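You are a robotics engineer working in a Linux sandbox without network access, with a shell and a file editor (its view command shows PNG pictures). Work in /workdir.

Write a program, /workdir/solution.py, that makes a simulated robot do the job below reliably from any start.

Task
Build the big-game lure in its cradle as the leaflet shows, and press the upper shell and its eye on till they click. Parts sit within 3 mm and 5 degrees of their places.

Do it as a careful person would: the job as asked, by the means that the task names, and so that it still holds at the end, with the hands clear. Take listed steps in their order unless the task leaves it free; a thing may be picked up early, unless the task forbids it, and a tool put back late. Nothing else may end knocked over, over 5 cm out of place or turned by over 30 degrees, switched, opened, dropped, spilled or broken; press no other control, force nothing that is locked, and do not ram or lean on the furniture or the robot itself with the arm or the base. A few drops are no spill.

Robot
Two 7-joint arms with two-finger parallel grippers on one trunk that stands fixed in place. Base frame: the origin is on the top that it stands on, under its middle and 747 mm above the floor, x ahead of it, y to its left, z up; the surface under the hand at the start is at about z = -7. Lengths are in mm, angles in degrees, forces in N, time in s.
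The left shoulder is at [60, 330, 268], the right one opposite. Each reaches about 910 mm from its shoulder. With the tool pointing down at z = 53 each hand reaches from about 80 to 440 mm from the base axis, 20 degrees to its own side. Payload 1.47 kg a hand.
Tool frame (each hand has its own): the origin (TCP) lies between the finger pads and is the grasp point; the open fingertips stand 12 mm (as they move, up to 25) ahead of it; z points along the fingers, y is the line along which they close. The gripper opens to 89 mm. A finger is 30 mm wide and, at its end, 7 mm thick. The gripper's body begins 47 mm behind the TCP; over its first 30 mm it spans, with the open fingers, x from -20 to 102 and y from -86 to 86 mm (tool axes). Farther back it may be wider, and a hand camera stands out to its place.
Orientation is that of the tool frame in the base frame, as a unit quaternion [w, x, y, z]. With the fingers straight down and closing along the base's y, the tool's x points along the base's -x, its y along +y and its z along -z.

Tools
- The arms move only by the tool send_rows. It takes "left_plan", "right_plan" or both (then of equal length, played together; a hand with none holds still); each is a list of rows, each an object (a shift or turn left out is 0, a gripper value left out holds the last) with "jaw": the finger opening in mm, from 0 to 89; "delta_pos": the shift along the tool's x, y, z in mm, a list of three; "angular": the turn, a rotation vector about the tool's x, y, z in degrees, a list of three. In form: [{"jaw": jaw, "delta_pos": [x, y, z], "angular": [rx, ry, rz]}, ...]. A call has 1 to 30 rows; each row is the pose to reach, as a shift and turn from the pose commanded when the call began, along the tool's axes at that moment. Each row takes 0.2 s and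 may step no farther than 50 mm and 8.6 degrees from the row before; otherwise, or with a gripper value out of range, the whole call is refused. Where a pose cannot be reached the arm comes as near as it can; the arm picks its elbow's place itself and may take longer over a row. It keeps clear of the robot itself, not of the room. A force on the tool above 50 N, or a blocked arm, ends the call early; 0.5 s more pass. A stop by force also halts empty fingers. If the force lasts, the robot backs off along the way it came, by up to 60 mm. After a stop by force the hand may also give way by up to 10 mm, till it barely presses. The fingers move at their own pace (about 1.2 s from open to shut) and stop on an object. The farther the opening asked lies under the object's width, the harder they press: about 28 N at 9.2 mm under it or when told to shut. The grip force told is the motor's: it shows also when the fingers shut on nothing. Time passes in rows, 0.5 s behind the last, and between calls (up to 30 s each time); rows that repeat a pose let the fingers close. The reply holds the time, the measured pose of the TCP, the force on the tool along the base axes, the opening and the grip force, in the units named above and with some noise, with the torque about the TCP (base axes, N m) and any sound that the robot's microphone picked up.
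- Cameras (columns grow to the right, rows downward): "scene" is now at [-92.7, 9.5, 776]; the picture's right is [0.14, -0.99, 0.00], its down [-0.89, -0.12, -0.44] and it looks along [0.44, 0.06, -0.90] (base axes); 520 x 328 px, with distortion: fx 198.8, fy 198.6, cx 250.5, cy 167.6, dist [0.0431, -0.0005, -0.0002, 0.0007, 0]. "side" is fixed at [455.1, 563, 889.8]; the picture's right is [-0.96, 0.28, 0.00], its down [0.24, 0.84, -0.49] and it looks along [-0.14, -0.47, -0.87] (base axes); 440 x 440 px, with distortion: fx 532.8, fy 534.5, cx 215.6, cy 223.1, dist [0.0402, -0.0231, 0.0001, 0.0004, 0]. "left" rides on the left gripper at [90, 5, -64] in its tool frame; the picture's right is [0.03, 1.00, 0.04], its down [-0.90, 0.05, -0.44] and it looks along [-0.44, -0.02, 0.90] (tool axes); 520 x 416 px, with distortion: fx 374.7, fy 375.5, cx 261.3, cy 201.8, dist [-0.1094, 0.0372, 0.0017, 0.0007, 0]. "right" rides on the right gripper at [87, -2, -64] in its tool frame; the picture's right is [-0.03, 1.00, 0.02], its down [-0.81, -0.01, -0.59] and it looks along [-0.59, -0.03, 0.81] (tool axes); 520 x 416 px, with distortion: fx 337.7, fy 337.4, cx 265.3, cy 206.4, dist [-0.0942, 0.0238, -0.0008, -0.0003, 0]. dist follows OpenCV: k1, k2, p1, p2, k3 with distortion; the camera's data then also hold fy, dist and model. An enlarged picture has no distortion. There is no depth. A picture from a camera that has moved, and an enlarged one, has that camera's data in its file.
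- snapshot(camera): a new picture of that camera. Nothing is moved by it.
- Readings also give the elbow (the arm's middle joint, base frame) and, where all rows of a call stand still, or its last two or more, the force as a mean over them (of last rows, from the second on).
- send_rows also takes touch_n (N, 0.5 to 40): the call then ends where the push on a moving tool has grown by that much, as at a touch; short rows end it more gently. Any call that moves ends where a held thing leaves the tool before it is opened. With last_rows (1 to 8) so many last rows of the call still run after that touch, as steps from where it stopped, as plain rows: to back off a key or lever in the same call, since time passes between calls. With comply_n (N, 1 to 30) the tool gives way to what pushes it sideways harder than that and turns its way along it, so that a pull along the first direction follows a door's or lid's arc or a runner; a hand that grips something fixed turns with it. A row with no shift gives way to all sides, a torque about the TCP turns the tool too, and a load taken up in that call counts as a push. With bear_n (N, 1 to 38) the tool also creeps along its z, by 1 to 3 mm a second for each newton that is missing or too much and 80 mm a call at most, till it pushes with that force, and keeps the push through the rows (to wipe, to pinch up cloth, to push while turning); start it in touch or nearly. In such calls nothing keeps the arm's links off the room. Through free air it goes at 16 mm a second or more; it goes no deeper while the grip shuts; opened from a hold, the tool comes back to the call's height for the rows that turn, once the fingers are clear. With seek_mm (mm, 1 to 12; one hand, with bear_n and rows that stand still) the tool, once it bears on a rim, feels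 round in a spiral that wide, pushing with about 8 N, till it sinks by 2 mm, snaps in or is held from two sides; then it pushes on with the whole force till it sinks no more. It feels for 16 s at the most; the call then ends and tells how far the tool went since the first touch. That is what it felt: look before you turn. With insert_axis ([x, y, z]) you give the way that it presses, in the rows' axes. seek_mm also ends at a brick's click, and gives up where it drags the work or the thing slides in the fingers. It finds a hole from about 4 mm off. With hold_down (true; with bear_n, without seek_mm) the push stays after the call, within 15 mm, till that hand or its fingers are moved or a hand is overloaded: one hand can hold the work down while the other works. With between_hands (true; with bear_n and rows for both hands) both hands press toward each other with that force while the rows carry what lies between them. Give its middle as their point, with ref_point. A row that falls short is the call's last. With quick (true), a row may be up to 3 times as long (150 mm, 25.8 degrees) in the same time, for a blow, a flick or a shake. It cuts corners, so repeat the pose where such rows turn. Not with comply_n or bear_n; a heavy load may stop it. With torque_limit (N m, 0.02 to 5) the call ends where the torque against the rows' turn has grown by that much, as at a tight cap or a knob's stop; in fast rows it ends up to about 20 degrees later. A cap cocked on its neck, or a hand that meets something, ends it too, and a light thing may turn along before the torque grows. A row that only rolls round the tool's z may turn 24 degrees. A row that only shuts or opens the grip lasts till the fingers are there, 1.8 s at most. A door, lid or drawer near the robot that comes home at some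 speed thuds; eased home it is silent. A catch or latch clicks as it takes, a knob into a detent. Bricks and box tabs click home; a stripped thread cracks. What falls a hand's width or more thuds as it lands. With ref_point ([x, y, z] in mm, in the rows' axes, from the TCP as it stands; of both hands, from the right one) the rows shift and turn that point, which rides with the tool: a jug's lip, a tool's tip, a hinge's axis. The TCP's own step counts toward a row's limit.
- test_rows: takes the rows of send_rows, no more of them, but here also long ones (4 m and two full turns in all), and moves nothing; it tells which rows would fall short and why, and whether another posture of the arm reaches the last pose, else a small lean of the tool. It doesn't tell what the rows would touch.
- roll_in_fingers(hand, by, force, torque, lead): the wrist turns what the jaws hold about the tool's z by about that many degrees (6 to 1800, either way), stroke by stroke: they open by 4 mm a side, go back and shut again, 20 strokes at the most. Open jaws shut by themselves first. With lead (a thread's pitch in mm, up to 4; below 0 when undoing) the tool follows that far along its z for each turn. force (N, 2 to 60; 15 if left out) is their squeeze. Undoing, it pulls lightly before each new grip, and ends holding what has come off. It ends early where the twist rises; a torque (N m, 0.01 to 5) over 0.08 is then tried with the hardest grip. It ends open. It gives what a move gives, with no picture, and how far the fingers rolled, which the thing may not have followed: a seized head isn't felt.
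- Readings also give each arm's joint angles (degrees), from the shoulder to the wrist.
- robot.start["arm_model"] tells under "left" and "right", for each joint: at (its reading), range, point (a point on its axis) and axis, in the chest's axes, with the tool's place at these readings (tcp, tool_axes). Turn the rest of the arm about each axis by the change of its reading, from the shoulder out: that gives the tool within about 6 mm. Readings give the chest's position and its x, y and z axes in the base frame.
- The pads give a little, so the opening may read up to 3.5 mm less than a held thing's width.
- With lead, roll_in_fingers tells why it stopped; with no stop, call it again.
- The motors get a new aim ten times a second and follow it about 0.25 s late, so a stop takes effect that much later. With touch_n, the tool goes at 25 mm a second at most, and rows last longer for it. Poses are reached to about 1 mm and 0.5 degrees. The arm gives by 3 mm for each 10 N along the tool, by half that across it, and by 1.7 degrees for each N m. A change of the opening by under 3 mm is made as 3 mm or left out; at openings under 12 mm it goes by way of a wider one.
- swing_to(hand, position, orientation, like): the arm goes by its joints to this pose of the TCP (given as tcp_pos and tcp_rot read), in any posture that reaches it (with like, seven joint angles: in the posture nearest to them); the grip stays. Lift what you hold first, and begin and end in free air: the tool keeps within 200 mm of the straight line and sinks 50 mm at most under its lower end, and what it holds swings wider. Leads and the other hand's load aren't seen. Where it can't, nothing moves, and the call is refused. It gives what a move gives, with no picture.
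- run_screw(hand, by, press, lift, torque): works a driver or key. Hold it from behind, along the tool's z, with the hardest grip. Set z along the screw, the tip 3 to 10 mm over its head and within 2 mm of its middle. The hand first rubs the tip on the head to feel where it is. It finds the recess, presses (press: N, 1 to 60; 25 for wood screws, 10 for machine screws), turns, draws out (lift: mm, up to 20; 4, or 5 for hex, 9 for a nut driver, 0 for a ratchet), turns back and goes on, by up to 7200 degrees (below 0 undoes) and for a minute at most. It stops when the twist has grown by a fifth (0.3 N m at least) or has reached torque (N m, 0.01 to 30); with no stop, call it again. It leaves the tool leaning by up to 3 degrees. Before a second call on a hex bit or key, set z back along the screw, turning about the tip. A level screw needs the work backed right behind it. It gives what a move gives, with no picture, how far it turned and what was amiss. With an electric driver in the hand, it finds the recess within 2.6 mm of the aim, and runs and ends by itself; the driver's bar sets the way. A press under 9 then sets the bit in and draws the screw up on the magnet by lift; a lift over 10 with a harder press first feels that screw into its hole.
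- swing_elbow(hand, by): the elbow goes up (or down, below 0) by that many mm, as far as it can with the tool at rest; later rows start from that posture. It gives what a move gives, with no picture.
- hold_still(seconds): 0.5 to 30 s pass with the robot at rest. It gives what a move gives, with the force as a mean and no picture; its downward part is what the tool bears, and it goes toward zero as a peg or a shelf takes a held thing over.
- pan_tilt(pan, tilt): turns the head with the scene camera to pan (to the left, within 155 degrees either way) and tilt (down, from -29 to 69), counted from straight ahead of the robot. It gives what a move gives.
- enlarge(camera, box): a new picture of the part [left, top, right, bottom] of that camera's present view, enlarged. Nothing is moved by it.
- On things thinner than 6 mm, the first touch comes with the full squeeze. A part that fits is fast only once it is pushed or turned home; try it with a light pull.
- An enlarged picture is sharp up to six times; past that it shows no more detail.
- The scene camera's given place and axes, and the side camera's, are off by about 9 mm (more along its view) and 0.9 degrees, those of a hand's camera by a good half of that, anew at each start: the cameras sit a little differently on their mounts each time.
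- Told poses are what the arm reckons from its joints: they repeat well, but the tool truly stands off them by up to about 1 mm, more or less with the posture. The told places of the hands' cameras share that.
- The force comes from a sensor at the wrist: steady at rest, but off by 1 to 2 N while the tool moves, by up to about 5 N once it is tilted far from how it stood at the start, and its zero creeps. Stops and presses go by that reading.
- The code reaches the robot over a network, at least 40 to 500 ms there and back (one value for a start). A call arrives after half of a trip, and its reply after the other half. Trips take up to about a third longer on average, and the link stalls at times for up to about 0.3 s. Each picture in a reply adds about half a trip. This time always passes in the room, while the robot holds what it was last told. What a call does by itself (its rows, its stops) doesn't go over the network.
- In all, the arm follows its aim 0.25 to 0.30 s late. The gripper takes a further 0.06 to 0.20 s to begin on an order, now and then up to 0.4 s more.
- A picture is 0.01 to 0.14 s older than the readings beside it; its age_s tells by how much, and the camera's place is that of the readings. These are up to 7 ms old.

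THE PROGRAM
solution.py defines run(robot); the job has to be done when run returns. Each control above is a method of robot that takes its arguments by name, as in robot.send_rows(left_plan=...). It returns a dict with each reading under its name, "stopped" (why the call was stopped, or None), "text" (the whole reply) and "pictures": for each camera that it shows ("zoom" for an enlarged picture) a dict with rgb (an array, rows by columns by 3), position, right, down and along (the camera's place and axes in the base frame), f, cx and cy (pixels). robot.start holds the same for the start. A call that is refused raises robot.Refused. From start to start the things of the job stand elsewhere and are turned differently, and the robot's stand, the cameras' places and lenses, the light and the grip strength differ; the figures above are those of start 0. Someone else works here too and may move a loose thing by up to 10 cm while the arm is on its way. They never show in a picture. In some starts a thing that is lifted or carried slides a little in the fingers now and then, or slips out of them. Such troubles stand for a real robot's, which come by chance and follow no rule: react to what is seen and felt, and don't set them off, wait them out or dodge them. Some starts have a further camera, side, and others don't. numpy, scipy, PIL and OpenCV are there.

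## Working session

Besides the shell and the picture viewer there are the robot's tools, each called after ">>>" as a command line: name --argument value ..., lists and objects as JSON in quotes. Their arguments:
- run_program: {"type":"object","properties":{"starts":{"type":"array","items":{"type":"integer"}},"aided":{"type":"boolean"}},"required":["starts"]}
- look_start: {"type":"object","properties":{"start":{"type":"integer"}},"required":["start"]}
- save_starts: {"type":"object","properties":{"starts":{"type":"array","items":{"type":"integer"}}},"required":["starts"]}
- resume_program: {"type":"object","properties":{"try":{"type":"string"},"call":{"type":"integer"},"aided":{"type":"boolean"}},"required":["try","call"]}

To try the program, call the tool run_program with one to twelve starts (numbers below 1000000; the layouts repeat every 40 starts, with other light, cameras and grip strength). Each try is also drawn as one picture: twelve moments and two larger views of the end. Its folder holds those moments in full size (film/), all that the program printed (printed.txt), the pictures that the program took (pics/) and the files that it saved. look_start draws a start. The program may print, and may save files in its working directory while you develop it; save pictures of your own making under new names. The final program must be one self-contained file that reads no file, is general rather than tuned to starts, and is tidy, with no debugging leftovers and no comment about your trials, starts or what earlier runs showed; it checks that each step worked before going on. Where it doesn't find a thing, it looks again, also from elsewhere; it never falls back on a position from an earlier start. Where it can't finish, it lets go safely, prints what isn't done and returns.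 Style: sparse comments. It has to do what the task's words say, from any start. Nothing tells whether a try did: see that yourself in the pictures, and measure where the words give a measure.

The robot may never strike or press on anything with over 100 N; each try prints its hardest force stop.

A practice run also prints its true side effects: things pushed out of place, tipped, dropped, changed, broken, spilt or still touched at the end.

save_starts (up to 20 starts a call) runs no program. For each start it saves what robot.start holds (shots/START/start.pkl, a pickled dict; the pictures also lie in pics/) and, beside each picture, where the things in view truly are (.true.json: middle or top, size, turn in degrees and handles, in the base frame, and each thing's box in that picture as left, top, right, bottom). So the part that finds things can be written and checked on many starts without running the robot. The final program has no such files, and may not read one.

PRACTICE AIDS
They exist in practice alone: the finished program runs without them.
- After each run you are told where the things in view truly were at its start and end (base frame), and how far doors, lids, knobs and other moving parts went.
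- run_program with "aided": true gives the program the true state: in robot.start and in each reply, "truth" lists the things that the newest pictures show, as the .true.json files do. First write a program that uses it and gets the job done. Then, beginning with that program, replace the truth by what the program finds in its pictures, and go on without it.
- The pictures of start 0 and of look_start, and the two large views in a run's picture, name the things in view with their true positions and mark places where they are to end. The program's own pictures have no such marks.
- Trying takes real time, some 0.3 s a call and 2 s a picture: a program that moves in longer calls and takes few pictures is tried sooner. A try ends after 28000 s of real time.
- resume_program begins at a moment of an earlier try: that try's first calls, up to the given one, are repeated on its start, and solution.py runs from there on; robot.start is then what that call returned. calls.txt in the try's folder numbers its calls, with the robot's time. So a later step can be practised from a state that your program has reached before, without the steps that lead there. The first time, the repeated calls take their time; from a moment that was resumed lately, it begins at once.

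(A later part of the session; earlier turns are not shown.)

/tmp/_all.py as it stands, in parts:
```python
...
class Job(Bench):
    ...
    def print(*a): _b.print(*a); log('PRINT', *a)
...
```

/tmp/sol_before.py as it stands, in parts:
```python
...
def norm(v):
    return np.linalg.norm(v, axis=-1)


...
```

>>> run_program --starts '[1015,1017,1018,1019,1022,1024,1025,1026]'

```text
start 1015: the program ran to its end; ended at 818 s after 525 calls; force stops 0; side effects: none; picture: runs/027_start1015/film.png
truly, at the start (base frame, mm): lure cradle middle [277.0, 14.0, 14.0], turned -24.0 degrees; lower lure shell middle [390.0, 358.0, 20.0], turned -138.0 degrees; brass weight middle [350.0, -224.0, 21.0], turned 151.0 degrees; brass weight middle [297.0, -373.0, 21.0], turned -176.0 degrees; brass weight middle [398.0, -335.0, 21.0], turned -4.0 degrees; lure rattle middle [395.0, -163.0, 11.0], turned 24.0 degrees; lure rattle middle [319.0, -160.0, 11.0], turned -103.0 degrees; hook hanger middle [282.0, -198.0, 19.0], turned 8.0 degrees; hook hanger middle [316.0, -286.0, 19.0], turned 29.0 degrees; hook hanger middle [291.0, -316.0, 19.0], turned -174.0 degrees; diving lip middle [362.0, -307.0, 25.0], turned -92.0 degrees; upper lure shell middle [276.0, 371.0, 18.0], turned 55.0 degrees; lure eye middle [266.0, -368.0, 19.0], turned -80.0 degrees; lure leaflet middle [560.0, 0.0, 130.0], turned -92.0 degrees; orange t-shirt middle [366.0, -551.0, 29.0], its own corners (two of the hem, then the upper outer ends) [[368.0, -630.0, -2.0], [361.0, -558.0, -2.0], [466.0, -505.0, -2.0], [288.0, -604.0, -2.0]], the middle of its top edge [391.0, -468.0, 2.0], 21% lying open; lure fittings board middle [310.0, -278.0, 7.0], turned -80.0 degrees
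truly, at the end (base frame, mm): lure cradle middle [277.0, 14.0, 14.0], turned -24.0 degrees; lower lure shell middle [280.0, 22.0, 32.0], turned -24.0 degrees; brass weight middle [229.0, 37.0, 35.0], turned -159.0 degrees; brass weight middle [250.0, 23.0, 35.0], turned -19.0 degrees; brass weight middle [273.0, 11.0, 35.0], turned 145.0 degrees; lure rattle middle [328.0, 13.0, 35.0], turned -35.0 degrees; lure rattle middle [300.0, 28.0, 35.0], turned -86.0 degrees; hook hanger middle [379.0, -22.0, 34.0], turned -24.0 degrees; hook hanger middle [297.0, -14.0, 34.0], turned -114.0 degrees; hook hanger middle [181.0, 66.0, 34.0], turned 156.0 degrees; diving lip middle [348.0, -38.0, 36.0], turned -74.0 degrees; upper lure shell middle [280.0, 22.0, 48.0], turned -24.0 degrees; lure eye middle [360.0, -9.0, 59.0], turned -54.0 degrees; lure body board middle [321.0, 355.0, 2.0], turned -120.0 degrees; orange t-shirt middle [366.0, -551.0, 29.0], its own corners (two of the hem, then the upper outer ends) [[368.0, -630.0, -2.0], [361.0, -558.0, -2.0], [466.0, -505.0, -2.0], [288.0, -604.0, -2.0]], the middle of its top edge [391.0, -468.0, 2.0], 21% lying open; lure fittings board middle [310.0, -278.0, 7.0], turned -80.0 degrees
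The lure is built.

start 1017: the program ran to its end; ended at 931 s after 636 calls; force stops 0; side effects: none; picture: runs/027_start1017/film.png
truly, at the start (base frame, mm): lure cradle middle [195.0, 38.0, 12.0], turned 180.0 degrees; lower lure shell middle [208.0, 401.0, 18.0], turned 73.0 degrees; brass weight middle [179.0, -226.0, 3.0], turned -55.0 degrees; brass weight middle [331.0, -253.0, 19.0], turned 70.0 degrees; brass weight middle [288.0, -205.0, 19.0], turned -42.0 degrees; lure rattle middle [343.0, -171.0, 19.0], turned 173.0 degrees; lure rattle middle [221.0, -178.0, 19.0], turned -79.0 degrees; hook hanger middle [286.0, -331.0, 17.0], turned 71.0 degrees; hook hanger middle [313.0, -142.0, 8.0], turned -180.0 degrees; hook hanger middle [197.0, -309.0, 8.0], turned 167.0 degrees; diving lip middle [335.0, -296.0, 22.0], turned -80.0 degrees; upper lure shell middle [272.0, 373.0, 16.0], turned -123.0 degrees; lure eye middle [245.0, -345.0, 18.0], turned -81.0 degrees; lure leaflet middle [543.0, 76.0, 130.0], turned -82.0 degrees; orange t-shirt middle [376.0, -516.0, 29.0], its own corners (two of the hem, then the upper outer ends) [[387.0, -594.0, -1.0], [372.0, -524.0, -1.0], [470.0, -459.0, -2.0], [304.0, -577.0, -2.0]], the middle of its top edge [391.0, -431.0, 2.0], 21% lying open; lure fittings board middle [286.0, -260.0, 7.0], turned -81.0 degrees
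truly, at the end (base frame, mm): lure cradle middle [195.0, 38.0, 12.0], turned 180.0 degrees; lower lure shell middle [197.0, 31.0, 28.0], turned 179.0 degrees; brass weight middle [199.0, 42.0, 31.0], turned 166.0 degrees; brass weight middle [221.0, 40.0, 31.0], turned -28.0 degrees; brass weight middle [243.0, 37.0, 31.0], turned -9.0 degrees; lure rattle middle [184.0, 19.0, 31.0], turned -144.0 degrees; lure rattle middle [155.0, 22.0, 31.0], turned -2.0 degrees; hook hanger middle [171.0, 54.0, 30.0], turned 90.0 degrees; hook hanger middle [102.0, 32.0, 30.0], turned 179.0 degrees; hook hanger middle [292.0, 29.0, 30.0], turned -2.0 degrees; diving lip middle [122.0, 56.0, 32.0], turned 129.0 degrees; upper lure shell middle [197.0, 31.0, 42.0], turned 179.0 degrees; lure eye middle [122.0, 29.0, 51.0], turned 98.0 degrees; orange t-shirt middle [376.0, -516.0, 29.0], its own corners (two of the hem, then the upper outer ends) [[387.0, -594.0, -1.0], [372.0, -524.0, -1.0], [470.0, -459.0, -2.0], [304.0, -577.0, -2.0]], the middle of its top edge [391.0, -431.0, 2.0], 21% lying open; lure body board middle [240.0, 388.0, 2.0], turned -97.0 degrees; folded orange t-shirt middle [100.0, -527.0, 28.0], turned -84.0 degrees
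Trying again: the part slipped out of the fingers.
The lure is built.

start 1018: the program ran to its end; ended at 984 s after 529 calls; force stops 0; side effects: none; picture: runs/027_start1018/film.png
truly, at the start (base frame, mm): lure cradle middle [261.0, 58.0, 6.0], turned 41.0 degrees; lower lure shell middle [272.0, 334.0, 11.0], turned -86.0 degrees; brass weight middle [339.0, -361.0, 13.0], turned 17.0 degrees; brass weight middle [260.0, -347.0, 13.0], turned -144.0 degrees; brass weight middle [329.0, -376.0, 13.0], turned -109.0 degrees; lure rattle middle [251.0, -290.0, 13.0], turned -101.0 degrees; lure rattle middle [218.0, -210.0, 13.0], turned -136.0 degrees; hook hanger middle [203.0, -156.0, 2.0], turned -7.0 degrees; hook hanger middle [194.0, -278.0, 12.0], turned -108.0 degrees; hook hanger middle [268.0, -161.0, 12.0], turned -178.0 degrees; diving lip middle [323.0, -328.0, 17.0], turned -101.0 degrees; upper lure shell middle [386.0, 352.0, 9.0], turned -82.0 degrees; lure eye middle [206.0, -335.0, 13.0], turned -101.0 degrees; orange t-shirt middle [312.0, -549.0, 23.0], its own corners (two of the hem, then the upper outer ends) [[309.0, -628.0, -8.0], [307.0, -556.0, -8.0], [415.0, -511.0, -8.0], [230.0, -596.0, -8.0]], the middle of its top edge [343.0, -469.0, -4.0], 21% lying open; lure leaflet middle [562.0, 102.0, 123.0], turned -97.0 degrees; lure fittings board middle [278.0, -263.0, 1.0], turned -101.0 degrees
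truly, at the end (base frame, mm): lure cradle middle [261.0, 58.0, 6.0], turned 41.0 degrees; lower lure shell middle [258.0, 65.0, 22.0], turned 41.0 degrees; brass weight middle [246.0, 41.0, 25.0], turned 68.0 degrees; brass weight middle [264.0, 54.0, 25.0], turned 70.0 degrees; brass weight middle [226.0, 28.0, 25.0], turned -83.0 degrees; lure rattle middle [283.0, 99.0, 25.0], turned -72.0 degrees; lure rattle middle [260.0, 83.0, 25.0], turned 155.0 degrees; hook hanger middle [293.0, 64.0, 24.0], turned -50.0 degrees; hook hanger middle [184.0, 1.0, 24.0], turned -139.0 degrees; hook hanger middle [331.0, 128.0, 24.0], turned 41.0 degrees; diving lip middle [332.0, 96.0, 26.0], turned -10.0 degrees; upper lure shell middle [258.0, 65.0, 36.0], turned 41.0 degrees; lure eye middle [314.0, 117.0, 46.0], turned 31.0 degrees; orange t-shirt middle [312.0, -549.0, 23.0], its own corners (two of the hem, then the upper outer ends) [[309.0, -628.0, -8.0], [307.0, -556.0, -8.0], [415.0, -511.0, -8.0], [230.0, -596.0, -8.0]], the middle of its top edge [343.0, -469.0, -4.0], 21% lying open; lure body board middle [327.0, 338.0, -5.0], turned -91.0 degrees; lure fittings board middle [278.0, -263.0, 1.0], turned -101.0 degrees
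The lure is built.

start 1019: the program ran to its end; ended at 750 s after 635 calls; force stops 0; side effects: none; picture: runs/027_start1019/film.png
truly, at the start (base frame, mm): lure cradle middle [257.0, -191.0, 9.0], turned 40.0 degrees; lower lure shell middle [354.0, 152.0, 16.0], turned 98.0 degrees; brass weight middle [286.0, -359.0, 7.0], turned -159.0 degrees; brass weight middle [223.0, -386.0, 15.0], turned -20.0 degrees; brass weight middle [191.0, -533.0, 7.0], turned 53.0 degrees; lure rattle middle [357.0, -420.0, 15.0], turned -87.0 degrees; lure rattle middle [322.0, -413.0, 15.0], turned 62.0 degrees; hook hanger middle [329.0, -365.0, 14.0], turned 95.0 degrees; hook hanger middle [264.0, -503.0, 14.0], turned 137.0 degrees; hook hanger middle [255.0, -416.0, 14.0], turned -91.0 degrees; diving lip middle [359.0, -516.0, 19.0], turned -72.0 degrees; upper lure shell middle [193.0, 136.0, 13.0], turned -167.0 degrees; lure eye middle [234.0, -555.0, 14.0], turned -90.0 degrees; lure leaflet middle [556.0, -62.0, 127.0], turned -89.0 degrees; folded orange t-shirt middle [66.0, -728.0, 25.0], turned -91.0 degrees; folded orange t-shirt middle [76.0, -724.0, 4.0], turned -94.0 degrees
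truly, at the end (base frame, mm): lure cradle middle [257.0, -191.0, 9.0], turned 40.0 degrees; lower lure shell middle [251.0, -187.0, 25.0], turned 40.0 degrees; brass weight middle [238.0, -210.0, 28.0], turned -122.0 degrees; brass weight middle [257.0, -197.0, 28.0], turned 42.0 degrees; brass weight middle [219.0, -222.0, 28.0], turned -173.0 degrees; lure rattle middle [277.0, -153.0, 28.0], turned -28.0 degrees; lure rattle middle [253.0, -169.0, 28.0], turned 162.0 degrees; hook hanger middle [325.0, -126.0, 27.0], turned 39.0 degrees; hook hanger middle [286.0, -188.0, 27.0], turned -50.0 degrees; hook hanger middle [177.0, -248.0, 27.0], turned -139.0 degrees; diving lip middle [326.0, -157.0, 29.0], turned -9.0 degrees; upper lure shell middle [251.0, -187.0, 39.0], turned 40.0 degrees; lure eye middle [307.0, -137.0, 49.0], turned 1.0 degrees; lure fittings board middle [288.0, -472.0, 4.0], turned -90.0 degrees; lure body board middle [298.0, 132.0, -1.0], turned -76.0 degrees; orange t-shirt middle [341.0, -752.0, 26.0], its own corners (two of the hem, then the upper outer ends) [[343.0, -831.0, -4.0], [337.0, -759.0, -4.0], [442.0, -707.0, -5.0], [262.0, -804.0, -5.0]], the middle of its top edge [367.0, -670.0, -1.0], 21% lying open
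The lure is built.

start 1022: the program ran to its end; ended at 686 s after 525 calls; force stops 0; side effects: none; picture: runs/027_start1022/film.png
truly, at the start (base frame, mm): lure cradle middle [259.0, 30.0, 13.0], turned -169.0 degrees; lower lure shell middle [189.0, 291.0, 18.0], turned 98.0 degrees; brass weight middle [276.0, -379.0, 10.0], turned -103.0 degrees; brass weight middle [253.0, -238.0, 10.0], turned -16.0 degrees; brass weight middle [304.0, -180.0, 19.0], turned 162.0 degrees; lure rattle middle [429.0, -300.0, 19.0], turned 176.0 degrees; lure rattle middle [241.0, -175.0, 10.0], turned 146.0 degrees; hook hanger middle [380.0, -206.0, 18.0], turned -76.0 degrees; hook hanger middle [287.0, -234.0, 18.0], turned 5.0 degrees; hook hanger middle [358.0, -285.0, 18.0], turned 165.0 degrees; diving lip middle [391.0, -281.0, 23.0], turned -85.0 degrees; upper lure shell middle [301.0, 333.0, 16.0], turned -48.0 degrees; lure eye middle [310.0, -344.0, 19.0], turned -80.0 degrees; lure leaflet middle [552.0, -8.0, 130.0], turned -83.0 degrees; orange t-shirt middle [465.0, -523.0, 29.0], its own corners (two of the hem, then the upper outer ends) [[484.0, -600.0, -2.0], [462.0, -531.0, -2.0], [552.0, -457.0, -2.0], [399.0, -591.0, -2.0]], the middle of its top edge [471.0, -437.0, 2.0], 21% lying open; lure fittings board middle [348.0, -259.0, 7.0], turned -80.0 degrees
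truly, at the end (base frame, mm): lure cradle middle [259.0, 30.0, 13.0], turned -169.0 degrees; lower lure shell middle [261.0, 23.0, 29.0], turned -169.0 degrees; brass weight middle [285.0, 38.0, 32.0], turned 29.0 degrees; brass weight middle [261.0, 36.0, 32.0], turned -12.0 degrees; brass weight middle [308.0, 39.0, 32.0], turned -172.0 degrees; lure rattle middle [221.0, 6.0, 32.0], turned -162.0 degrees; lure rattle middle [250.0, 9.0, 32.0], turned 159.0 degrees; hook hanger middle [230.0, 42.0, 31.0], turned 101.0 degrees; hook hanger middle [164.0, 5.0, 31.0], turned -170.0 degrees; hook hanger middle [359.0, 42.0, 31.0], turned 10.0 degrees; diving lip middle [180.0, 34.0, 33.0], turned 139.0 degrees; upper lure shell middle [261.0, 23.0, 44.0], turned -169.0 degrees; lure eye middle [185.0, 6.0, 54.0], turned -6.0 degrees; lure body board middle [248.0, 307.0, 2.0], turned -73.0 degrees; folded orange t-shirt middle [191.0, -562.0, 28.0], turned -78.0 degrees; folded orange t-shirt middle [200.0, -556.0, 7.0], turned -81.0 degrees
The lure is built.

start 1024: the program ran to its end; ended at 724 s after 533 calls; force stops 0; side effects: none; picture: runs/027_start1024/film.png
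truly, at the start (base frame, mm): lure cradle middle [308.0, -25.0, 8.0], turned 179.0 degrees; lower lure shell middle [361.0, 340.0, 14.0], turned 87.0 degrees; brass weight middle [313.0, -282.0, 14.0], turned 59.0 degrees; brass weight middle [340.0, -283.0, 14.0], turned 71.0 degrees; brass weight middle [266.0, -184.0, 5.0], turned 69.0 degrees; lure rattle middle [343.0, -170.0, 14.0], turned -52.0 degrees; lure rattle middle [381.0, -244.0, 14.0], turned -101.0 degrees; hook hanger middle [259.0, -331.0, 4.0], turned -80.0 degrees; hook hanger middle [417.0, -298.0, 12.0], turned 42.0 degrees; hook hanger middle [343.0, -324.0, 12.0], turned -177.0 degrees; diving lip middle [387.0, -295.0, 17.0], turned -89.0 degrees; upper lure shell middle [253.0, 358.0, 11.0], turned -79.0 degrees; lure eye middle [293.0, -300.0, 11.0], turned -100.0 degrees; lure leaflet middle [577.0, 36.0, 124.0], turned -88.0 degrees; orange t-shirt middle [431.0, -523.0, 23.0], its own corners (two of the hem, then the upper outer ends) [[441.0, -601.0, -8.0], [427.0, -530.0, -8.0], [525.0, -467.0, -8.0], [358.0, -583.0, -8.0]], the middle of its top edge [447.0, -438.0, -4.0], 21% lying open; lure fittings board middle [357.0, -234.0, 0.0], turned -100.0 degrees
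truly, at the end (base frame, mm): lure cradle middle [308.0, -25.0, 8.0], turned 179.0 degrees; lower lure shell middle [308.0, -34.0, 26.0], turned 179.0 degrees; brass weight middle [336.0, -23.0, 29.0], turned 5.0 degrees; brass weight middle [362.0, -27.0, 29.0], turned 97.0 degrees; brass weight middle [311.0, -21.0, 29.0], turned 19.0 degrees; lure rattle middle [262.0, -44.0, 29.0], turned -57.0 degrees; lure rattle middle [293.0, -47.0, 29.0], turned -140.0 degrees; hook hanger middle [416.0, -35.0, 28.0], turned 0.0 degrees; hook hanger middle [279.0, -7.0, 28.0], turned 89.0 degrees; hook hanger middle [200.0, -32.0, 28.0], turned 179.0 degrees; diving lip middle [223.0, -5.0, 30.0], turned 126.0 degrees; upper lure shell middle [308.0, -34.0, 42.0], turned 179.0 degrees; lure eye middle [223.0, -36.0, 53.0], turned -44.0 degrees; folded orange t-shirt middle [155.0, -531.0, 22.0], turned -84.0 degrees; lure body board middle [307.0, 351.0, -4.0], turned -85.0 degrees; folded orange t-shirt middle [164.0, -527.0, 1.0], turned -87.0 degrees
Trying again: the part slipped out of the fingers.
The lure is built.

start 1025: the program ran to its end; ended at 879 s after 663 calls; force stops 0; side effects: none; picture: runs/027_start1025/film.png
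truly, at the start (base frame, mm): lure cradle middle [254.0, -244.0, 8.0], turned -97.0 degrees; lower lure shell middle [336.0, 63.0, 13.0], turned -84.0 degrees; brass weight middle [322.0, -500.0, -2.0], turned 76.0 degrees; brass weight middle [270.0, -423.0, 5.0], turned -110.0 degrees; brass weight middle [210.0, -476.0, 13.0], turned -82.0 degrees; lure rattle middle [308.0, -444.0, 13.0], turned 71.0 degrees; lure rattle middle [224.0, -452.0, 16.0], turned 108.0 degrees; hook hanger middle [207.0, -622.0, 12.0], turned -43.0 degrees; hook hanger middle [229.0, -509.0, 12.0], turned 119.0 degrees; hook hanger middle [133.0, -535.0, 12.0], turned 84.0 degrees; diving lip middle [279.0, -581.0, 17.0], turned -110.0 degrees; upper lure shell middle [243.0, 96.0, 10.0], turned -101.0 degrees; lure eye middle [142.0, -601.0, 11.0], turned -100.0 degrees; folded orange t-shirt middle [-23.0, -767.0, 22.0], turned -96.0 degrees; folded orange t-shirt middle [-13.0, -764.0, 1.0], turned -98.0 degrees; orange t-shirt middle [249.0, -812.0, 23.0], its own corners (two of the hem, then the upper outer ends) [[244.0, -891.0, -8.0], [244.0, -818.0, -8.0], [353.0, -774.0, -8.0], [166.0, -857.0, -8.0]], the middle of its top edge [281.0, -731.0, -4.0], 21% lying open
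truly, at the end (base frame, mm): lure cradle middle [254.0, -244.0, 8.0], turned -97.0 degrees; lower lure shell middle [264.0, -244.0, 26.0], turned -96.0 degrees; brass weight middle [251.0, -240.0, 29.0], turned -120.0 degrees; brass weight middle [262.0, -190.0, 29.0], turned -48.0 degrees; brass weight middle [256.0, -215.0, 29.0], turned -72.0 degrees; lure rattle middle [276.0, -260.0, 29.0], turned 100.0 degrees; lure rattle middle [270.0, -292.0, 29.0], turned 124.0 degrees; hook hanger middle [276.0, -136.0, 28.0], turned 83.0 degrees; hook hanger middle [235.0, -271.0, 28.0], turned 171.0 degrees; hook hanger middle [252.0, -352.0, 28.0], turned -96.0 degrees; diving lip middle [227.0, -327.0, 30.0], turned -146.0 degrees; upper lure shell middle [264.0, -244.0, 42.0], turned -96.0 degrees; lure eye middle [258.0, -330.0, 53.0], turned 25.0 degrees; lure fittings board middle [207.0, -525.0, 0.0], turned -102.0 degrees; lure body board middle [282.0, 82.0, -5.0], turned -101.0 degrees; folded orange t-shirt middle [-23.0, -767.0, 22.0], turned -96.0 degrees
Trying again: the fingers missed the rattle.
The lure is built.

start 1026: the program ran to its end; ended at 1050 s after 770 calls; force stops 0; side effects: none; picture: runs/027_start1026/film.png
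truly, at the start (base frame, mm): lure cradle middle [280.0, 18.0, 6.0], turned -88.0 degrees; lower lure shell middle [188.0, 355.0, 12.0], turned -91.0 degrees; brass weight middle [266.0, -251.0, 12.0], turned -107.0 degrees; brass weight middle [240.0, -297.0, 12.0], turned -154.0 degrees; brass weight middle [313.0, -385.0, 12.0], turned -73.0 degrees; lure rattle middle [367.0, -181.0, 3.0], turned -56.0 degrees; lure rattle middle [276.0, -169.0, 3.0], turned -47.0 degrees; hook hanger middle [221.0, -251.0, 13.0], turned 161.0 degrees; hook hanger middle [187.0, -370.0, 11.0], turned -150.0 degrees; hook hanger middle [270.0, -354.0, 11.0], turned -6.0 degrees; diving lip middle [336.0, -316.0, 16.0], turned -97.0 degrees; upper lure shell middle [325.0, 329.0, 10.0], turned -97.0 degrees; lure eye middle [221.0, -357.0, 10.0], turned -99.0 degrees; lure leaflet middle [541.0, 14.0, 123.0], turned -90.0 degrees; orange t-shirt middle [355.0, -560.0, 22.0], its own corners (two of the hem, then the upper outer ends) [[360.0, -639.0, -8.0], [350.0, -567.0, -9.0], [452.0, -510.0, -9.0], [278.0, -616.0, -9.0]], the middle of its top edge [376.0, -476.0, -5.0], 21% lying open; lure fittings board middle [291.0, -289.0, -1.0], turned -99.0 degrees
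truly, at the end (base frame, mm): lure cradle middle [280.0, 18.0, 6.0], turned -88.0 degrees; lower lure shell middle [287.0, 19.0, 23.0], turned -88.0 degrees; brass weight middle [276.0, 45.0, 27.0], turned -164.0 degrees; brass weight middle [274.0, 21.0, 27.0], turned 108.0 degrees; brass weight middle [278.0, 69.0, 27.0], turned -5.0 degrees; lure rattle middle [298.0, -26.0, 27.0], turned -23.0 degrees; lure rattle middle [300.0, 5.0, 27.0], turned -90.0 degrees; hook hanger middle [263.0, -10.0, 26.0], turned -178.0 degrees; hook hanger middle [284.0, 121.0, 26.0], turned 92.0 degrees; hook hanger middle [290.0, -84.0, 26.0], turned -89.0 degrees; diving lip middle [264.0, -63.0, 28.0], turned -137.0 degrees; upper lure shell middle [287.0, 19.0, 38.0], turned -88.0 degrees; lure eye middle [292.0, -62.0, 49.0], turned -166.0 degrees; orange t-shirt middle [355.0, -560.0, 22.0], its own corners (two of the hem, then the upper outer ends) [[360.0, -639.0, -8.0], [350.0, -567.0, -9.0], [452.0, -510.0, -9.0], [278.0, -616.0, -9.0]], the middle of its top edge [376.0, -476.0, -5.0], 21% lying open; lure body board middle [274.0, 307.0, -5.0], turned -85.0 degrees; lure fittings board middle [291.0, -289.0, -1.0], turned -99.0 degrees
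Trying again: the hanger at -91 mm does not go in.
Trying again: the hanger at -91 mm does not go in.
Trying again: the upper shell is not where it was.
The lure is built.
```

```bash
cd /workdir; md5sum solution.py; ls off; python3 -c "
from PIL import Image
print(Image.open('runs/026_start1011/film/11_1147s.png').size)"; ls runs/026_start1011/pics | head -8
```

```text
834c30b1ac4bf2b6e6827bd9b80f20bc  solution.py
E0.pkl
cradle.pkl
crop.py
g0.py
g1.py
g2.py
g3.py
g4.py
g5.py
g6.py
held.py
ik1.py
ik2.py
lib.py
lint.py
lower.pkl
multi.py
scene.py
show.py
story.py
sum.py
t_11.py
t_185.py
t_32.py
t_calls.py
t_crop.py
t_det.py
t_det2.py
t_eye.py
t_fall.py
t_held.py
t_ins.py
t_lip.py
t_lip2.py
t_mem.py
t_met.py
t_plan.py
t_probe.py
t_probe2.py
t_ring2.py
t_slips.py
t_stats.py
t_stats2.py
t_strip.py
t_stuck.py
t_wall.py
v_mask.py
(640, 400)
000_left.json
000_left.png
000_right.json
000_right.png
000_scene.json
000_scene.png
000_side.json
000_side.png
```

```bash
cd /workdir && cat > off/t_end.py <<'EOF'
import numpy as np
# cradle, lower, 3 weights, 2 rattles, 3 hangers, lip, upper, eye: x y z yaw
D = {
1000:"272 32 9 127;266 28 25 127;290 13 28 0;301 -7 28 0;277 34 28 0;248 31 28 0;232 56 28 0;268 64 27 39;326 -51 27 -52;206 108 27 127;239 106 29 77;266 28 40 127;216 89 50 0",
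1001:"277 68 10 119;271 65 27 119;301 25 30 0;293 47 30 0;283 69 30 0;241 99 30 0;253 72 30 0;279 101 29 29;320 -24 29 -60;222 154 29 119;254 149 31 70;271 65 42 119;229 134 52 0",
1002:"278 3 12 -102;287 2 28 -102;275 7 31 0;290 50 31 0;282 29 31 0;288 -40 31 0;296 -13 31 0;306 96 30 79;267 -92 30 -102;258 -19 30 169;248 -67 32 -151;287 2 42 -102;274 -73 52 0",
1003:"248 -82 6 3;248 -74 22 3;202 -83 25 0;225 -85 25 0;247 -85 25 0;261 -61 25 0;289 -62 25 0;276 -95 24 -89;153 -78 24 -179;344 -69 24 3;326 -94 26 -45;248 -74 36 3;324 -67 46 0",
1005:"298 -33 14 -101;306 -34 31 -100;293 -30 35 0;308 19 35 0;300 -5 35 0;308 -82 35 0;317 -51 35 0;275 -59 34 170;286 -141 34 -100;325 72 34 79;264 -114 36 -150;306 -34 47 -100;293 -119 58 0",
1011:"262 3 9 172;261 -4 25 172;264 8 28 0;309 -3 28 0;287 3 28 0;217 -7 28 0;246 -14 28 0;358 -17 27 -6;164 10 27 172;237 23 27 83;188 31 29 121;261 -4 40 172;184 4 50 0",
1012:"269 -56 13 -6;269 -49 29 -6;218 -51 33 0;266 -61 33 0;242 -57 33 0;315 -43 33 0;285 -38 33 0;166 -38 32 174;372 -61 32 -6;295 -77 32 -96;348 -84 34 -56;269 -49 45 -6;351 -55 55 0",
1014:"273 -97 8 18;272 -89 24 17;274 -100 27 0;229 -109 27 0;251 -105 27 0;281 -74 27 0;309 -67 27 0;364 -60 26 17;304 -103 26 -73;180 -117 26 -163;352 -89 28 -32;272 -89 38 17;344 -63 48 0",
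1015:"277 14 14 -24;280 22 32 -24;229 37 35 0;250 23 35 0;273 11 35 0;328 13 35 0;300 28 35 0;379 -22 34 -24;297 -14 34 -114;181 66 34 156;348 -38 36 -74;280 22 48 -24;360 -9 59 0",
1017:"195 38 12 180;197 31 28 179;199 42 31 0;221 40 31 0;243 37 31 0;184 19 31 0;155 22 31 0;171 54 30 90;102 32 30 179;292 29 30 -2;122 56 32 129;197 31 42 179;122 29 51 0",
1018:"261 58 6 41;258 65 22 41;246 41 25 0;264 54 25 0;226 28 25 0;283 99 25 0;260 83 25 0;293 64 24 -50;184 1 24 -139;331 128 24 41;332 96 26 -10;258 65 36 41;314 117 46 0",
1019:"257 -191 9 40;251 -187 25 40;238 -210 28 0;257 -197 28 0;219 -222 28 0;277 -153 28 0;253 -169 28 0;325 -126 27 39;286 -188 27 -50;177 -248 27 -139;326 -157 29 -9;251 -187 39 40;307 -137 49 0",
1022:"259 30 13 -169;261 23 29 -169;285 38 32 0;261 36 32 0;308 39 32 0;221 6 32 0;250 9 32 0;230 42 31 101;164 5 31 -170;359 42 31 10;180 34 33 139;261 23 44 -169;185 6 54 0",
1024:"308 -25 8 179;308 -34 26 179;336 -23 29 0;362 -27 29 0;311 -21 29 0;262 -44 29 0;293 -47 29 0;416 -35 28 0;279 -7 28 89;200 -32 28 179;223 -5 30 126;308 -34 42 179;223 -36 53 0",
1025:"254 -244 8 -97;264 -244 26 -96;251 -240 29 0;262 -190 29 0;256 -215 29 0;276 -260 29 0;270 -292 29 0;276 -136 28 83;235 -271 28 171;252 -352 28 -96;227 -327 30 -146;264 -244 42 -96;258 -330 53 0",
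1026:"280 18 6 -88;287 19 23 -88;276 45 27 0;274 21 27 0;278 69 27 0;298 -26 27 0;300 5 27 0;263 -10 26 -178;284 121 26 92;290 -84 26 -89;264 -63 28 -137;287 19 38 -88;292 -62 49 0"}
R={}
for s,t in D.items():
    a=np.array([[float(v) for v in r.split()] for r in t.split(';')]); y=np.radians(a[1,3])
    p=(a[:,:3]-a[1,:3])@np.array([[np.cos(y),-np.sin(y),0],[np.sin(y),np.cos(y),0],[0,0,1]])
    o=np.r_[0,1,2+p[2:5,0].argsort(),5+p[5:7,0].argsort(),7+p[7:10,0].argsort(),10,11,12]; p=p[o]; a=a[o]
    k=(p[9,0]-p[7,0])/203.; R[s]=(p,k,a[:,3]-a[1,3])
nom=np.median([p/k for p,k,_ in R.values()],0); print(nom.round(1))
for s,(p,k,yw) in R.items():
    e=np.linalg.norm(p-nom*k,axis=1); dy=(yw[[0,7,8,9,10,11]]-[0,180,-90,0,-50.2,0]+180)%360-180
    print(s,'scale %.2f worst mm %.1f worst deg %.1f'%(k,e.max(),abs(dy).max()))
EOF
python3 off/t_end.py
python3 - <<'EOF'
import glob, cv2, numpy as np
tiles=[]
for d in sorted(glob.glob('/workdir/runs/02[67]_start*')):
    im=cv2.imread(sorted(glob.glob(d+'/film/*.png'))[-1])
    c=cv2.resize(im[30:200,200:440],None,fx=1.6,fy=1.6,interpolation=cv2.INTER_CUBIC)
    cv2.putText(c,d[-4:],(4,16),0,0.55,(0,0,255),1); tiles.append(c)
cv2.imwrite('/workdir/v/leaflets_026.png',np.vstack([np.hstack(tiles[i:i+4]) for i in range(0,16,4)]))
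EOF
```

```text
[[   0.4   -7.5  -16.8]
 [   0.     0.     0. ]
 [ -49.6   -7.1    3.1]
 [ -26.1  -10.4    3.1]
 [  -1.9  -12.4    3.1]
 [  13.9   12.7    3.1]
 [  44.1   10.2    3.1]
 [-101.5    0.2    2.1]
 [  28.   -24.5    2.1]
 [ 101.5   -0.3    2.1]
 [  80.6  -25.8    4.2]
 [   0.     0.    15. ]
 [  80.3    3.    25.4]]
1000 scale 0.98 worst mm 1.0 worst deg 2.0
1001 scale 1.00 worst mm 1.1 worst deg 1.2
1002 scale 0.95 worst mm 2.0 worst deg 1.2
1003 scale 0.94 worst mm 1.2 worst deg 2.2
1005 scale 1.07 worst mm 1.2 worst deg 1.0
1011 scale 0.96 worst mm 1.0 worst deg 2.0
1012 scale 1.02 worst mm 1.4 worst deg 0.2
1014 scale 0.95 worst mm 2.0 worst deg 1.2
1015 scale 1.07 worst mm 1.1 worst deg 0.2
1017 scale 0.94 worst mm 1.7 worst deg 1.0
1018 scale 0.96 worst mm 2.7 worst deg 1.0
1019 scale 0.94 worst mm 1.6 worst deg 1.2
1022 scale 0.98 worst mm 1.7 worst deg 1.8
1024 scale 1.06 worst mm 1.2 worst deg 2.8
1025 scale 1.07 worst mm 2.0 worst deg 3.0
1026 scale 1.01 worst mm 1.4 worst deg 1.2
```

View /workdir/v/leaflets_026.png

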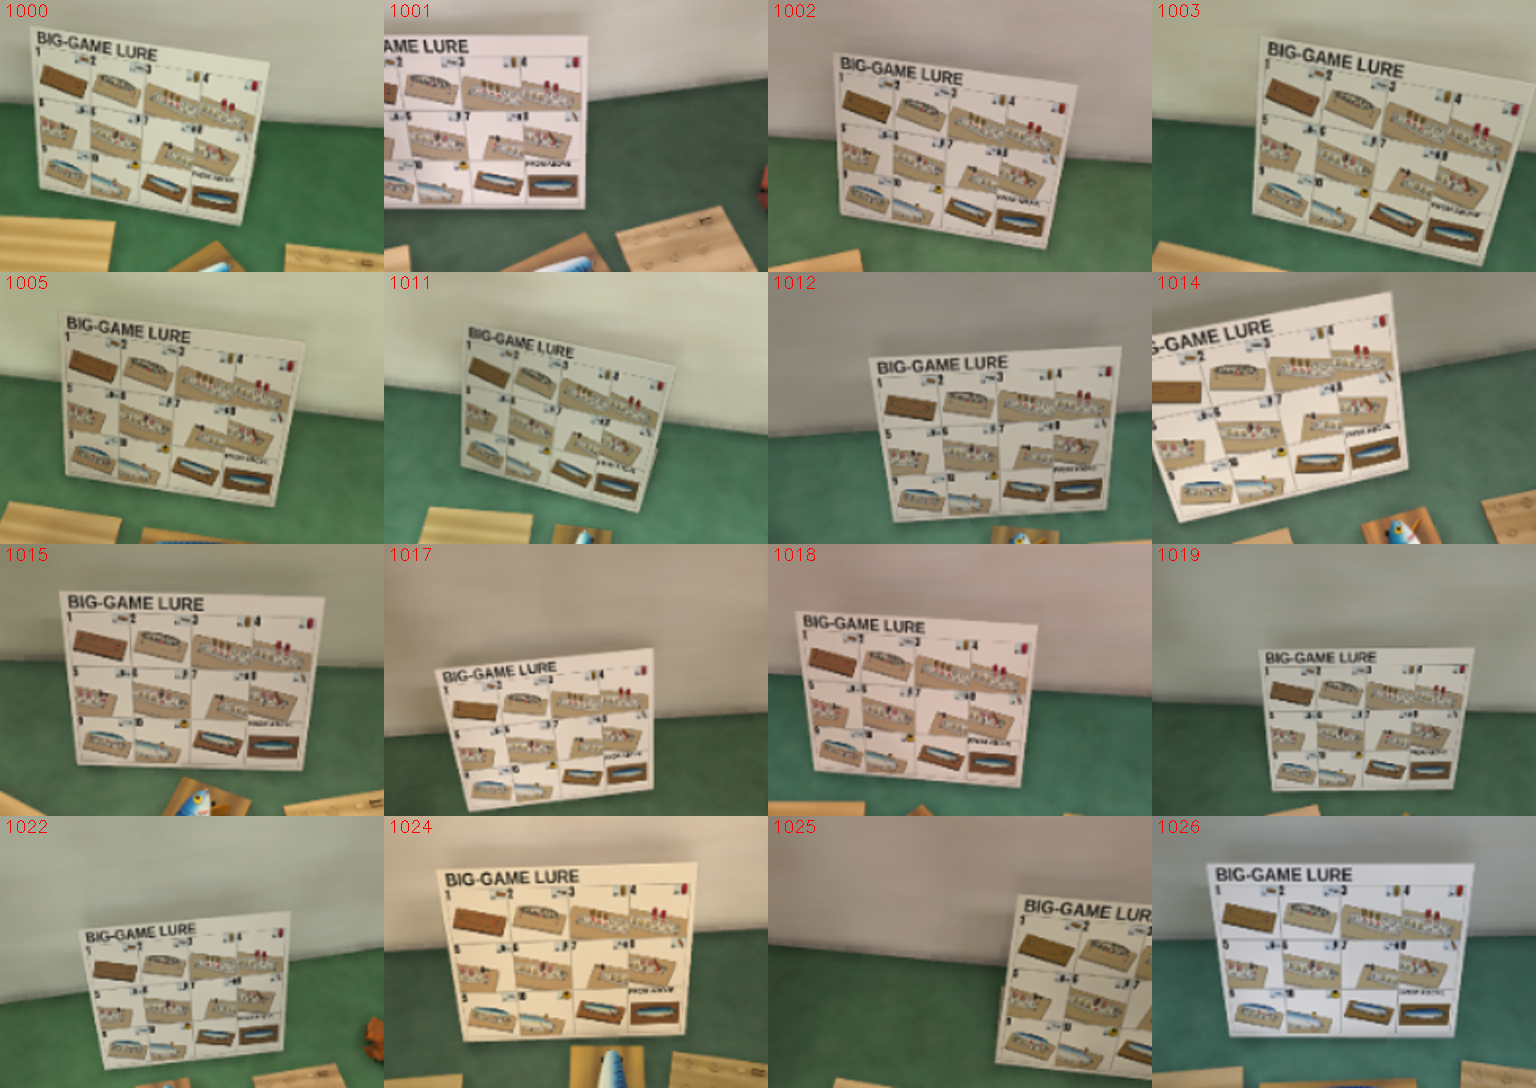

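```bash
cd /workdir && cat >> off/t_end.py <<'EOF'
print()
for s,(p,k,yw) in R.items():
    e=np.linalg.norm(p-nom*k,axis=1)
    c=p-p[0]; cn=nom*k-np.array([0,-7.5,-16.8])*k
    print(s,'shell in cradle',(-p[0]/1).round(1),'others vs shell %.1f'%e[2:].max(), 'worst vs cradle %.1f'%np.linalg.norm(c-cn,axis=1)[1:].max())
EOF
python3 off/t_end.py | tail -17
```

```text
1000 shell in cradle [ 0.4  7.2 16. ] others vs shell 0.8 worst vs cradle 1.2
1001 shell in cradle [ 0.3  6.7 17. ] others vs shell 1.1 worst vs cradle 1.7
1002 shell in cradle [-0.9  9.  16. ] others vs shell 1.2 worst vs cradle 2.9
1003 shell in cradle [ 0.4  8.  16. ] others vs shell 1.0 worst vs cradle 1.9
1005 shell in cradle [-0.4  8.1 17. ] others vs shell 1.2 worst vs cradle 1.5
1011 shell in cradle [ 0.   7.1 16. ] others vs shell 1.0 worst vs cradle 1.2
1012 shell in cradle [-0.7  7.  16. ] others vs shell 1.2 worst vs cradle 1.7
1014 shell in cradle [ 1.4  7.9 16. ] others vs shell 1.2 worst vs cradle 2.5
1015 shell in cradle [-0.5  8.5 18. ] others vs shell 1.1 worst vs cradle 1.7
1017 shell in cradle [-2.1  7.  16. ] others vs shell 1.0 worst vs cradle 2.4
1018 shell in cradle [ 2.3  7.3 16. ] others vs shell 1.1 worst vs cradle 2.5
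1019 shell in cradle [-2.   6.9 16. ] others vs shell 1.1 worst vs cradle 2.9
1022 shell in cradle [-0.6  7.3 16. ] others vs shell 1.7 worst vs cradle 2.3
1024 shell in cradle [-0.2  9.  18. ] others vs shell 1.2 worst vs cradle 1.6
1025 shell in cradle [-1.   9.9 18. ] others vs shell 0.7 worst vs cradle 2.6
1026 shell in cradle [-0.8  7.  17. ] others vs shell 1.4 worst vs cradle 1.8
```

```bash
cd /workdir && grep -n -i "cradle" src/a_geo.py src/b_vision.py src/d_3job.py src/d_4job.py | cut -c1-170; sed -n 235,285p src/a_geo.py
```

```text
src/a_geo.py:1:"""Builds the big-game lure in its cradle. Lengths in mm, angles in degrees, poses as 4x4 matrices."""
src/a_geo.py:85:CRADLE_HEIGHT = 20.0
src/a_geo.py:86:CRADLE_TOP = np.array([(-135, -71), (135, 54)])
src/a_geo.py:219:def cradle_shape(scale):
src/a_geo.py:281:    shapes.update({"cradle": cradle_shape(scale), "lower shell": lower_shape(scale),
src/d_3job.py:50:        self.arm = self.room = self.cradle = self.lure = self.held = None
src/d_3job.py:67:        return [self.part("cradle", self.cradle)] + [self.in_place(step) for step in self.built]
src/d_3job.py:70:        """The cradle or shell that the next part goes onto."""
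src/d_3job.py:74:        """The cradle's board, as a thing that hides what lies beside it."""
src/d_3job.py:75:        return Solid(grid(*CRADLE_TOP.T, (-2.5, -CRADLE_HEIGHT)) * self.scale), self.cradle
src/d_3job.py:78:        return bool(self.built) and norm(apply(inv(self.cradle), point)[:2] / LURE_HALVES) < self.scale
src/d_3job.py:84:        spot = apply(inv(self.cradle), point)[:2] / self.scale
src/d_3job.py:85:        return self.table + (CRADLE_HEIGHT + 3 if ((spot > CRADLE_TOP[0]) & (spot < CRADLE_TOP[1])).all() else 6)
src/d_3job.py:154:        if self.cradle is not None:
src/d_3job.py:156:                                    outward * arm.bearing(self.cradle) + (70 if arm is self.left else 85))
src/d_3job.py:168:            self.table, self.cradle, self.lure = self.tables[arm], lift @ self.cradle, lift @ self.lure
src/d_3job.py:232:    def find_cradle(self):
src/d_3job.py:233:        shape = self.shapes["cradle"]
src/d_3job.py:237:            middle, poses = shift(250, y - 50, self.table + CRADLE_HEIGHT), []
src/d_3job.py:243:                self.cradle = shift(*view.on_level(pose[:3, 3] - view.eye, middle[2, 3])) @ turn(z=heading(pose[:3, 0]))
src/d_3job.py:245:        raise Trouble("the cradle is not to be seen")
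src/d_3job.py:248:        """Finds the hand camera's true place, the cradle and the lure's size from several views of the cradle."""
src/d_3job.py:250:        shape, sightings, first = self.shapes["cradle"], [], self.cradle
src/d_3job.py:255:                view = self.look_from(apply(self.cradle, grid((-135, 135), (-50, 50), [0])), distance,
src/d_3job.py:256:                                      [arm.bearing(self.cradle) + roll], lean)
src/d_3job.py:259:            poses = [rescaled(self.cradle, view, size) @ turn(z=yaw)
src/d_3job.py:266:                _, self.cradle, _, slack = solve_mount(shape, sightings, scale_sigma)
src/d_3job.py:273:            raise Trouble(f"the {arm.side} camera's views of the cradle disagree")
src/d_3job.py:274:        error, self.cradle, size, slack = solve_mount(shape, sightings, scale_sigma, self.touch(self.cradle[:3, 3], 8))
src/d_3job.py:275:        log('calibrated', error, self.cradle, size * self.scale, slack)
src/d_3job.py:276:        if not self.tables and norm((self.cradle - first)[:2, 3]) < 40:
src/d_3job.py:277:            self.room.leaflet = shift(*(self.cradle - first)[:3, 3]) @ self.room.leaflet
src/d_3job.py:281:        self.table = self.tables[arm] = self.cradle[2, 3] - CRADLE_HEIGHT * self.scale
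src/d_3job.py:282:        self.lure = self.cradle @ shift(z=SHELL_HEIGHT * self.scale)
src/d_3job.py:287:        if not self.built or norm((change @ self.cradle - self.cradle)[:3, 3]) > 4:
src/d_3job.py:288:            self.cradle = change @ self.cradle
src/d_3job.py:293:        """Looks for the cradle with what is built in it, which is not where it was."""
src/d_3job.py:361:        x, y = self.cradle[:2, 3]
src/d_4job.py:25:        slab = grid(*(np.arange(low, high + 1, 5) for low, high in CRADLE_TOP.T), (0, -7, -14)) * self.scale
src/d_4job.py:28:        surfaces = [self.ground, self.bumps, apply(self.cradle, slab)] + [p.cloud() for p in fixed if "shell" in p.kind]
src/d_4job.py:33:        corners = apply(inv(self.cradle) @ pose, np.concatenate([grid(*box) for box in hand_boxes(opening)]))
src/d_4job.py:34:        low, high = CRADLE_TOP * self.scale
src/d_4job.py:36:        surfaces = min(surfaces, slab, corners[:, 2].min() + CRADLE_HEIGHT * self.scale)
src/d_4job.py:50:        """Poses on the cradle's margin, or on the closed lure, at which the part can be let go."""
src/d_4job.py:57:                free = spot in SPOTS_ON_LURE or taken.query(apply(self.cradle, points)[:, :2])[0].min() > 4
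src/d_4job.py:58:                if free and (low > CRADLE_TOP[0]).all() and (low < CRADLE_TOP[1]).all():
src/d_4job.py:59:                    places.append(self.cradle @ place @ grip.release)
src/d_4job.py:302:        raise Trouble("the cradle is not where it was")
src/d_4job.py:529:            self.persist(self.find_cradle)
    return Shape(scale, [np.concatenate([outline(inset, -z, 60)[0] for z, inset in DOME])], marks, hollow=True)


def upper_shape(scale):
    dome = Solid(np.concatenate([outline(inset, z, 120)[0] for z, inset in DOME]))
    lines = [([(56.73, 16.8), (53.54, 2.86), (56.72, -11.23), (62, -18.6)], 0.6),
             ([(60.86, -6.75), (63.1, -14.68), (67, -18.2)], 1.25), ([(88.07, -5.47), (96.63, -3.77)], 0.6)]
    for k in range(-6, 6):
        stripe = np.array([(-0.2, 6.88 if k % 2 else 4.06), (-3.11, 13.53), (1.39, 20.68)]) + [9.59 * k, 0]
        lines.append((stripe if k > -4 else stripe[:2], 1.2))
    marks = [mark(dome.drape(polyline(line)), half_width, DARK) for line, half_width in lines]
    return Shape(scale, [dome.corners], marks + [ring_mark(2.05, *STUD, 20.9, 12)])


def cylinder_shape(scale, kind):
    radius, length, chamfer = CYLINDERS[kind]
    face = radius - chamfer
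    marks = [ring_mark(face, 0, 0, length), ring_mark(face, 0, 0, 0, normal=-UP),
             ring_mark(radius, 0, 0, length - chamfer), ring_mark(radius, 0, 0, chamfer, normal=-UP)]
    if kind == "hanger":
        marks += [ring_mark(4.15, 20.6, 0, length / 2, half_width=0.9, normal=0),
                  mark(polyline([(6, 0, length / 2), (15, 0, length / 2)], 10), 0.9, normal=0)]
    return Shape(scale, [lathe([(face, 0), (radius, chamfer), (radius, length - chamfer), (face, length)])], marks)


def lip_shape(scale):
    profile = [(21.5, 13.6), (24.8, 16.7), (43.5, 16.7), (49.3, 12.2), (52.7, 4)]
    blade = np.concatenate([grid([x], (-1.38, 1.38), (-z, z)) for x, z in profile])
    neck = grid((0, 22.3), (-1.38, 1.38), (-13.6, 13.6))
    marks = []
    for side in (-1, 1):
        marks.append(ring_mark(2.65, 0, 0, 13.6 * side, 16, normal=side * UP)[2:-2])
        marks.append(mark(polyline([(2.4, 1.45 * side, z) for z in (-13, 13)], 12), normal=(0, side, 0)))
        for y in (-1.38, 1.38):
            for start, end, z in ((3, 21.3, 13.6 * side), (25, 43.3, 16.7 * side)):
                marks.append(mark(polyline([(start, y, z), (end, y, z)], 8), normal=side * UP))
    return Shape(scale, [blade, neck, lathe([(2.65, -13.6), (2.65, 13.6)], count=24)], marks)


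def eye_shape(scale):
    body = lathe([(7.2, 0), (7.2, 3.95), (6.9, 5.65), (5.6, 7.0), (3.95, 7.4)])
    return Shape(scale, [body], [ring_mark(3.95, 0, 0, 7.4)] + [ring_mark(r, 0, 0, 0, normal=-UP) for r in (2.8, 7.2)])


def make_shapes(scale):
    shapes = {kind: cylinder_shape(scale, kind) for kind in CYLINDERS}
    shapes.update({"cradle": cradle_shape(scale), "lower shell": lower_shape(scale),
                   "upper shell": upper_shape(scale), "lip": lip_shape(scale), "eye": eye_shape(scale)})
    return shapes
```

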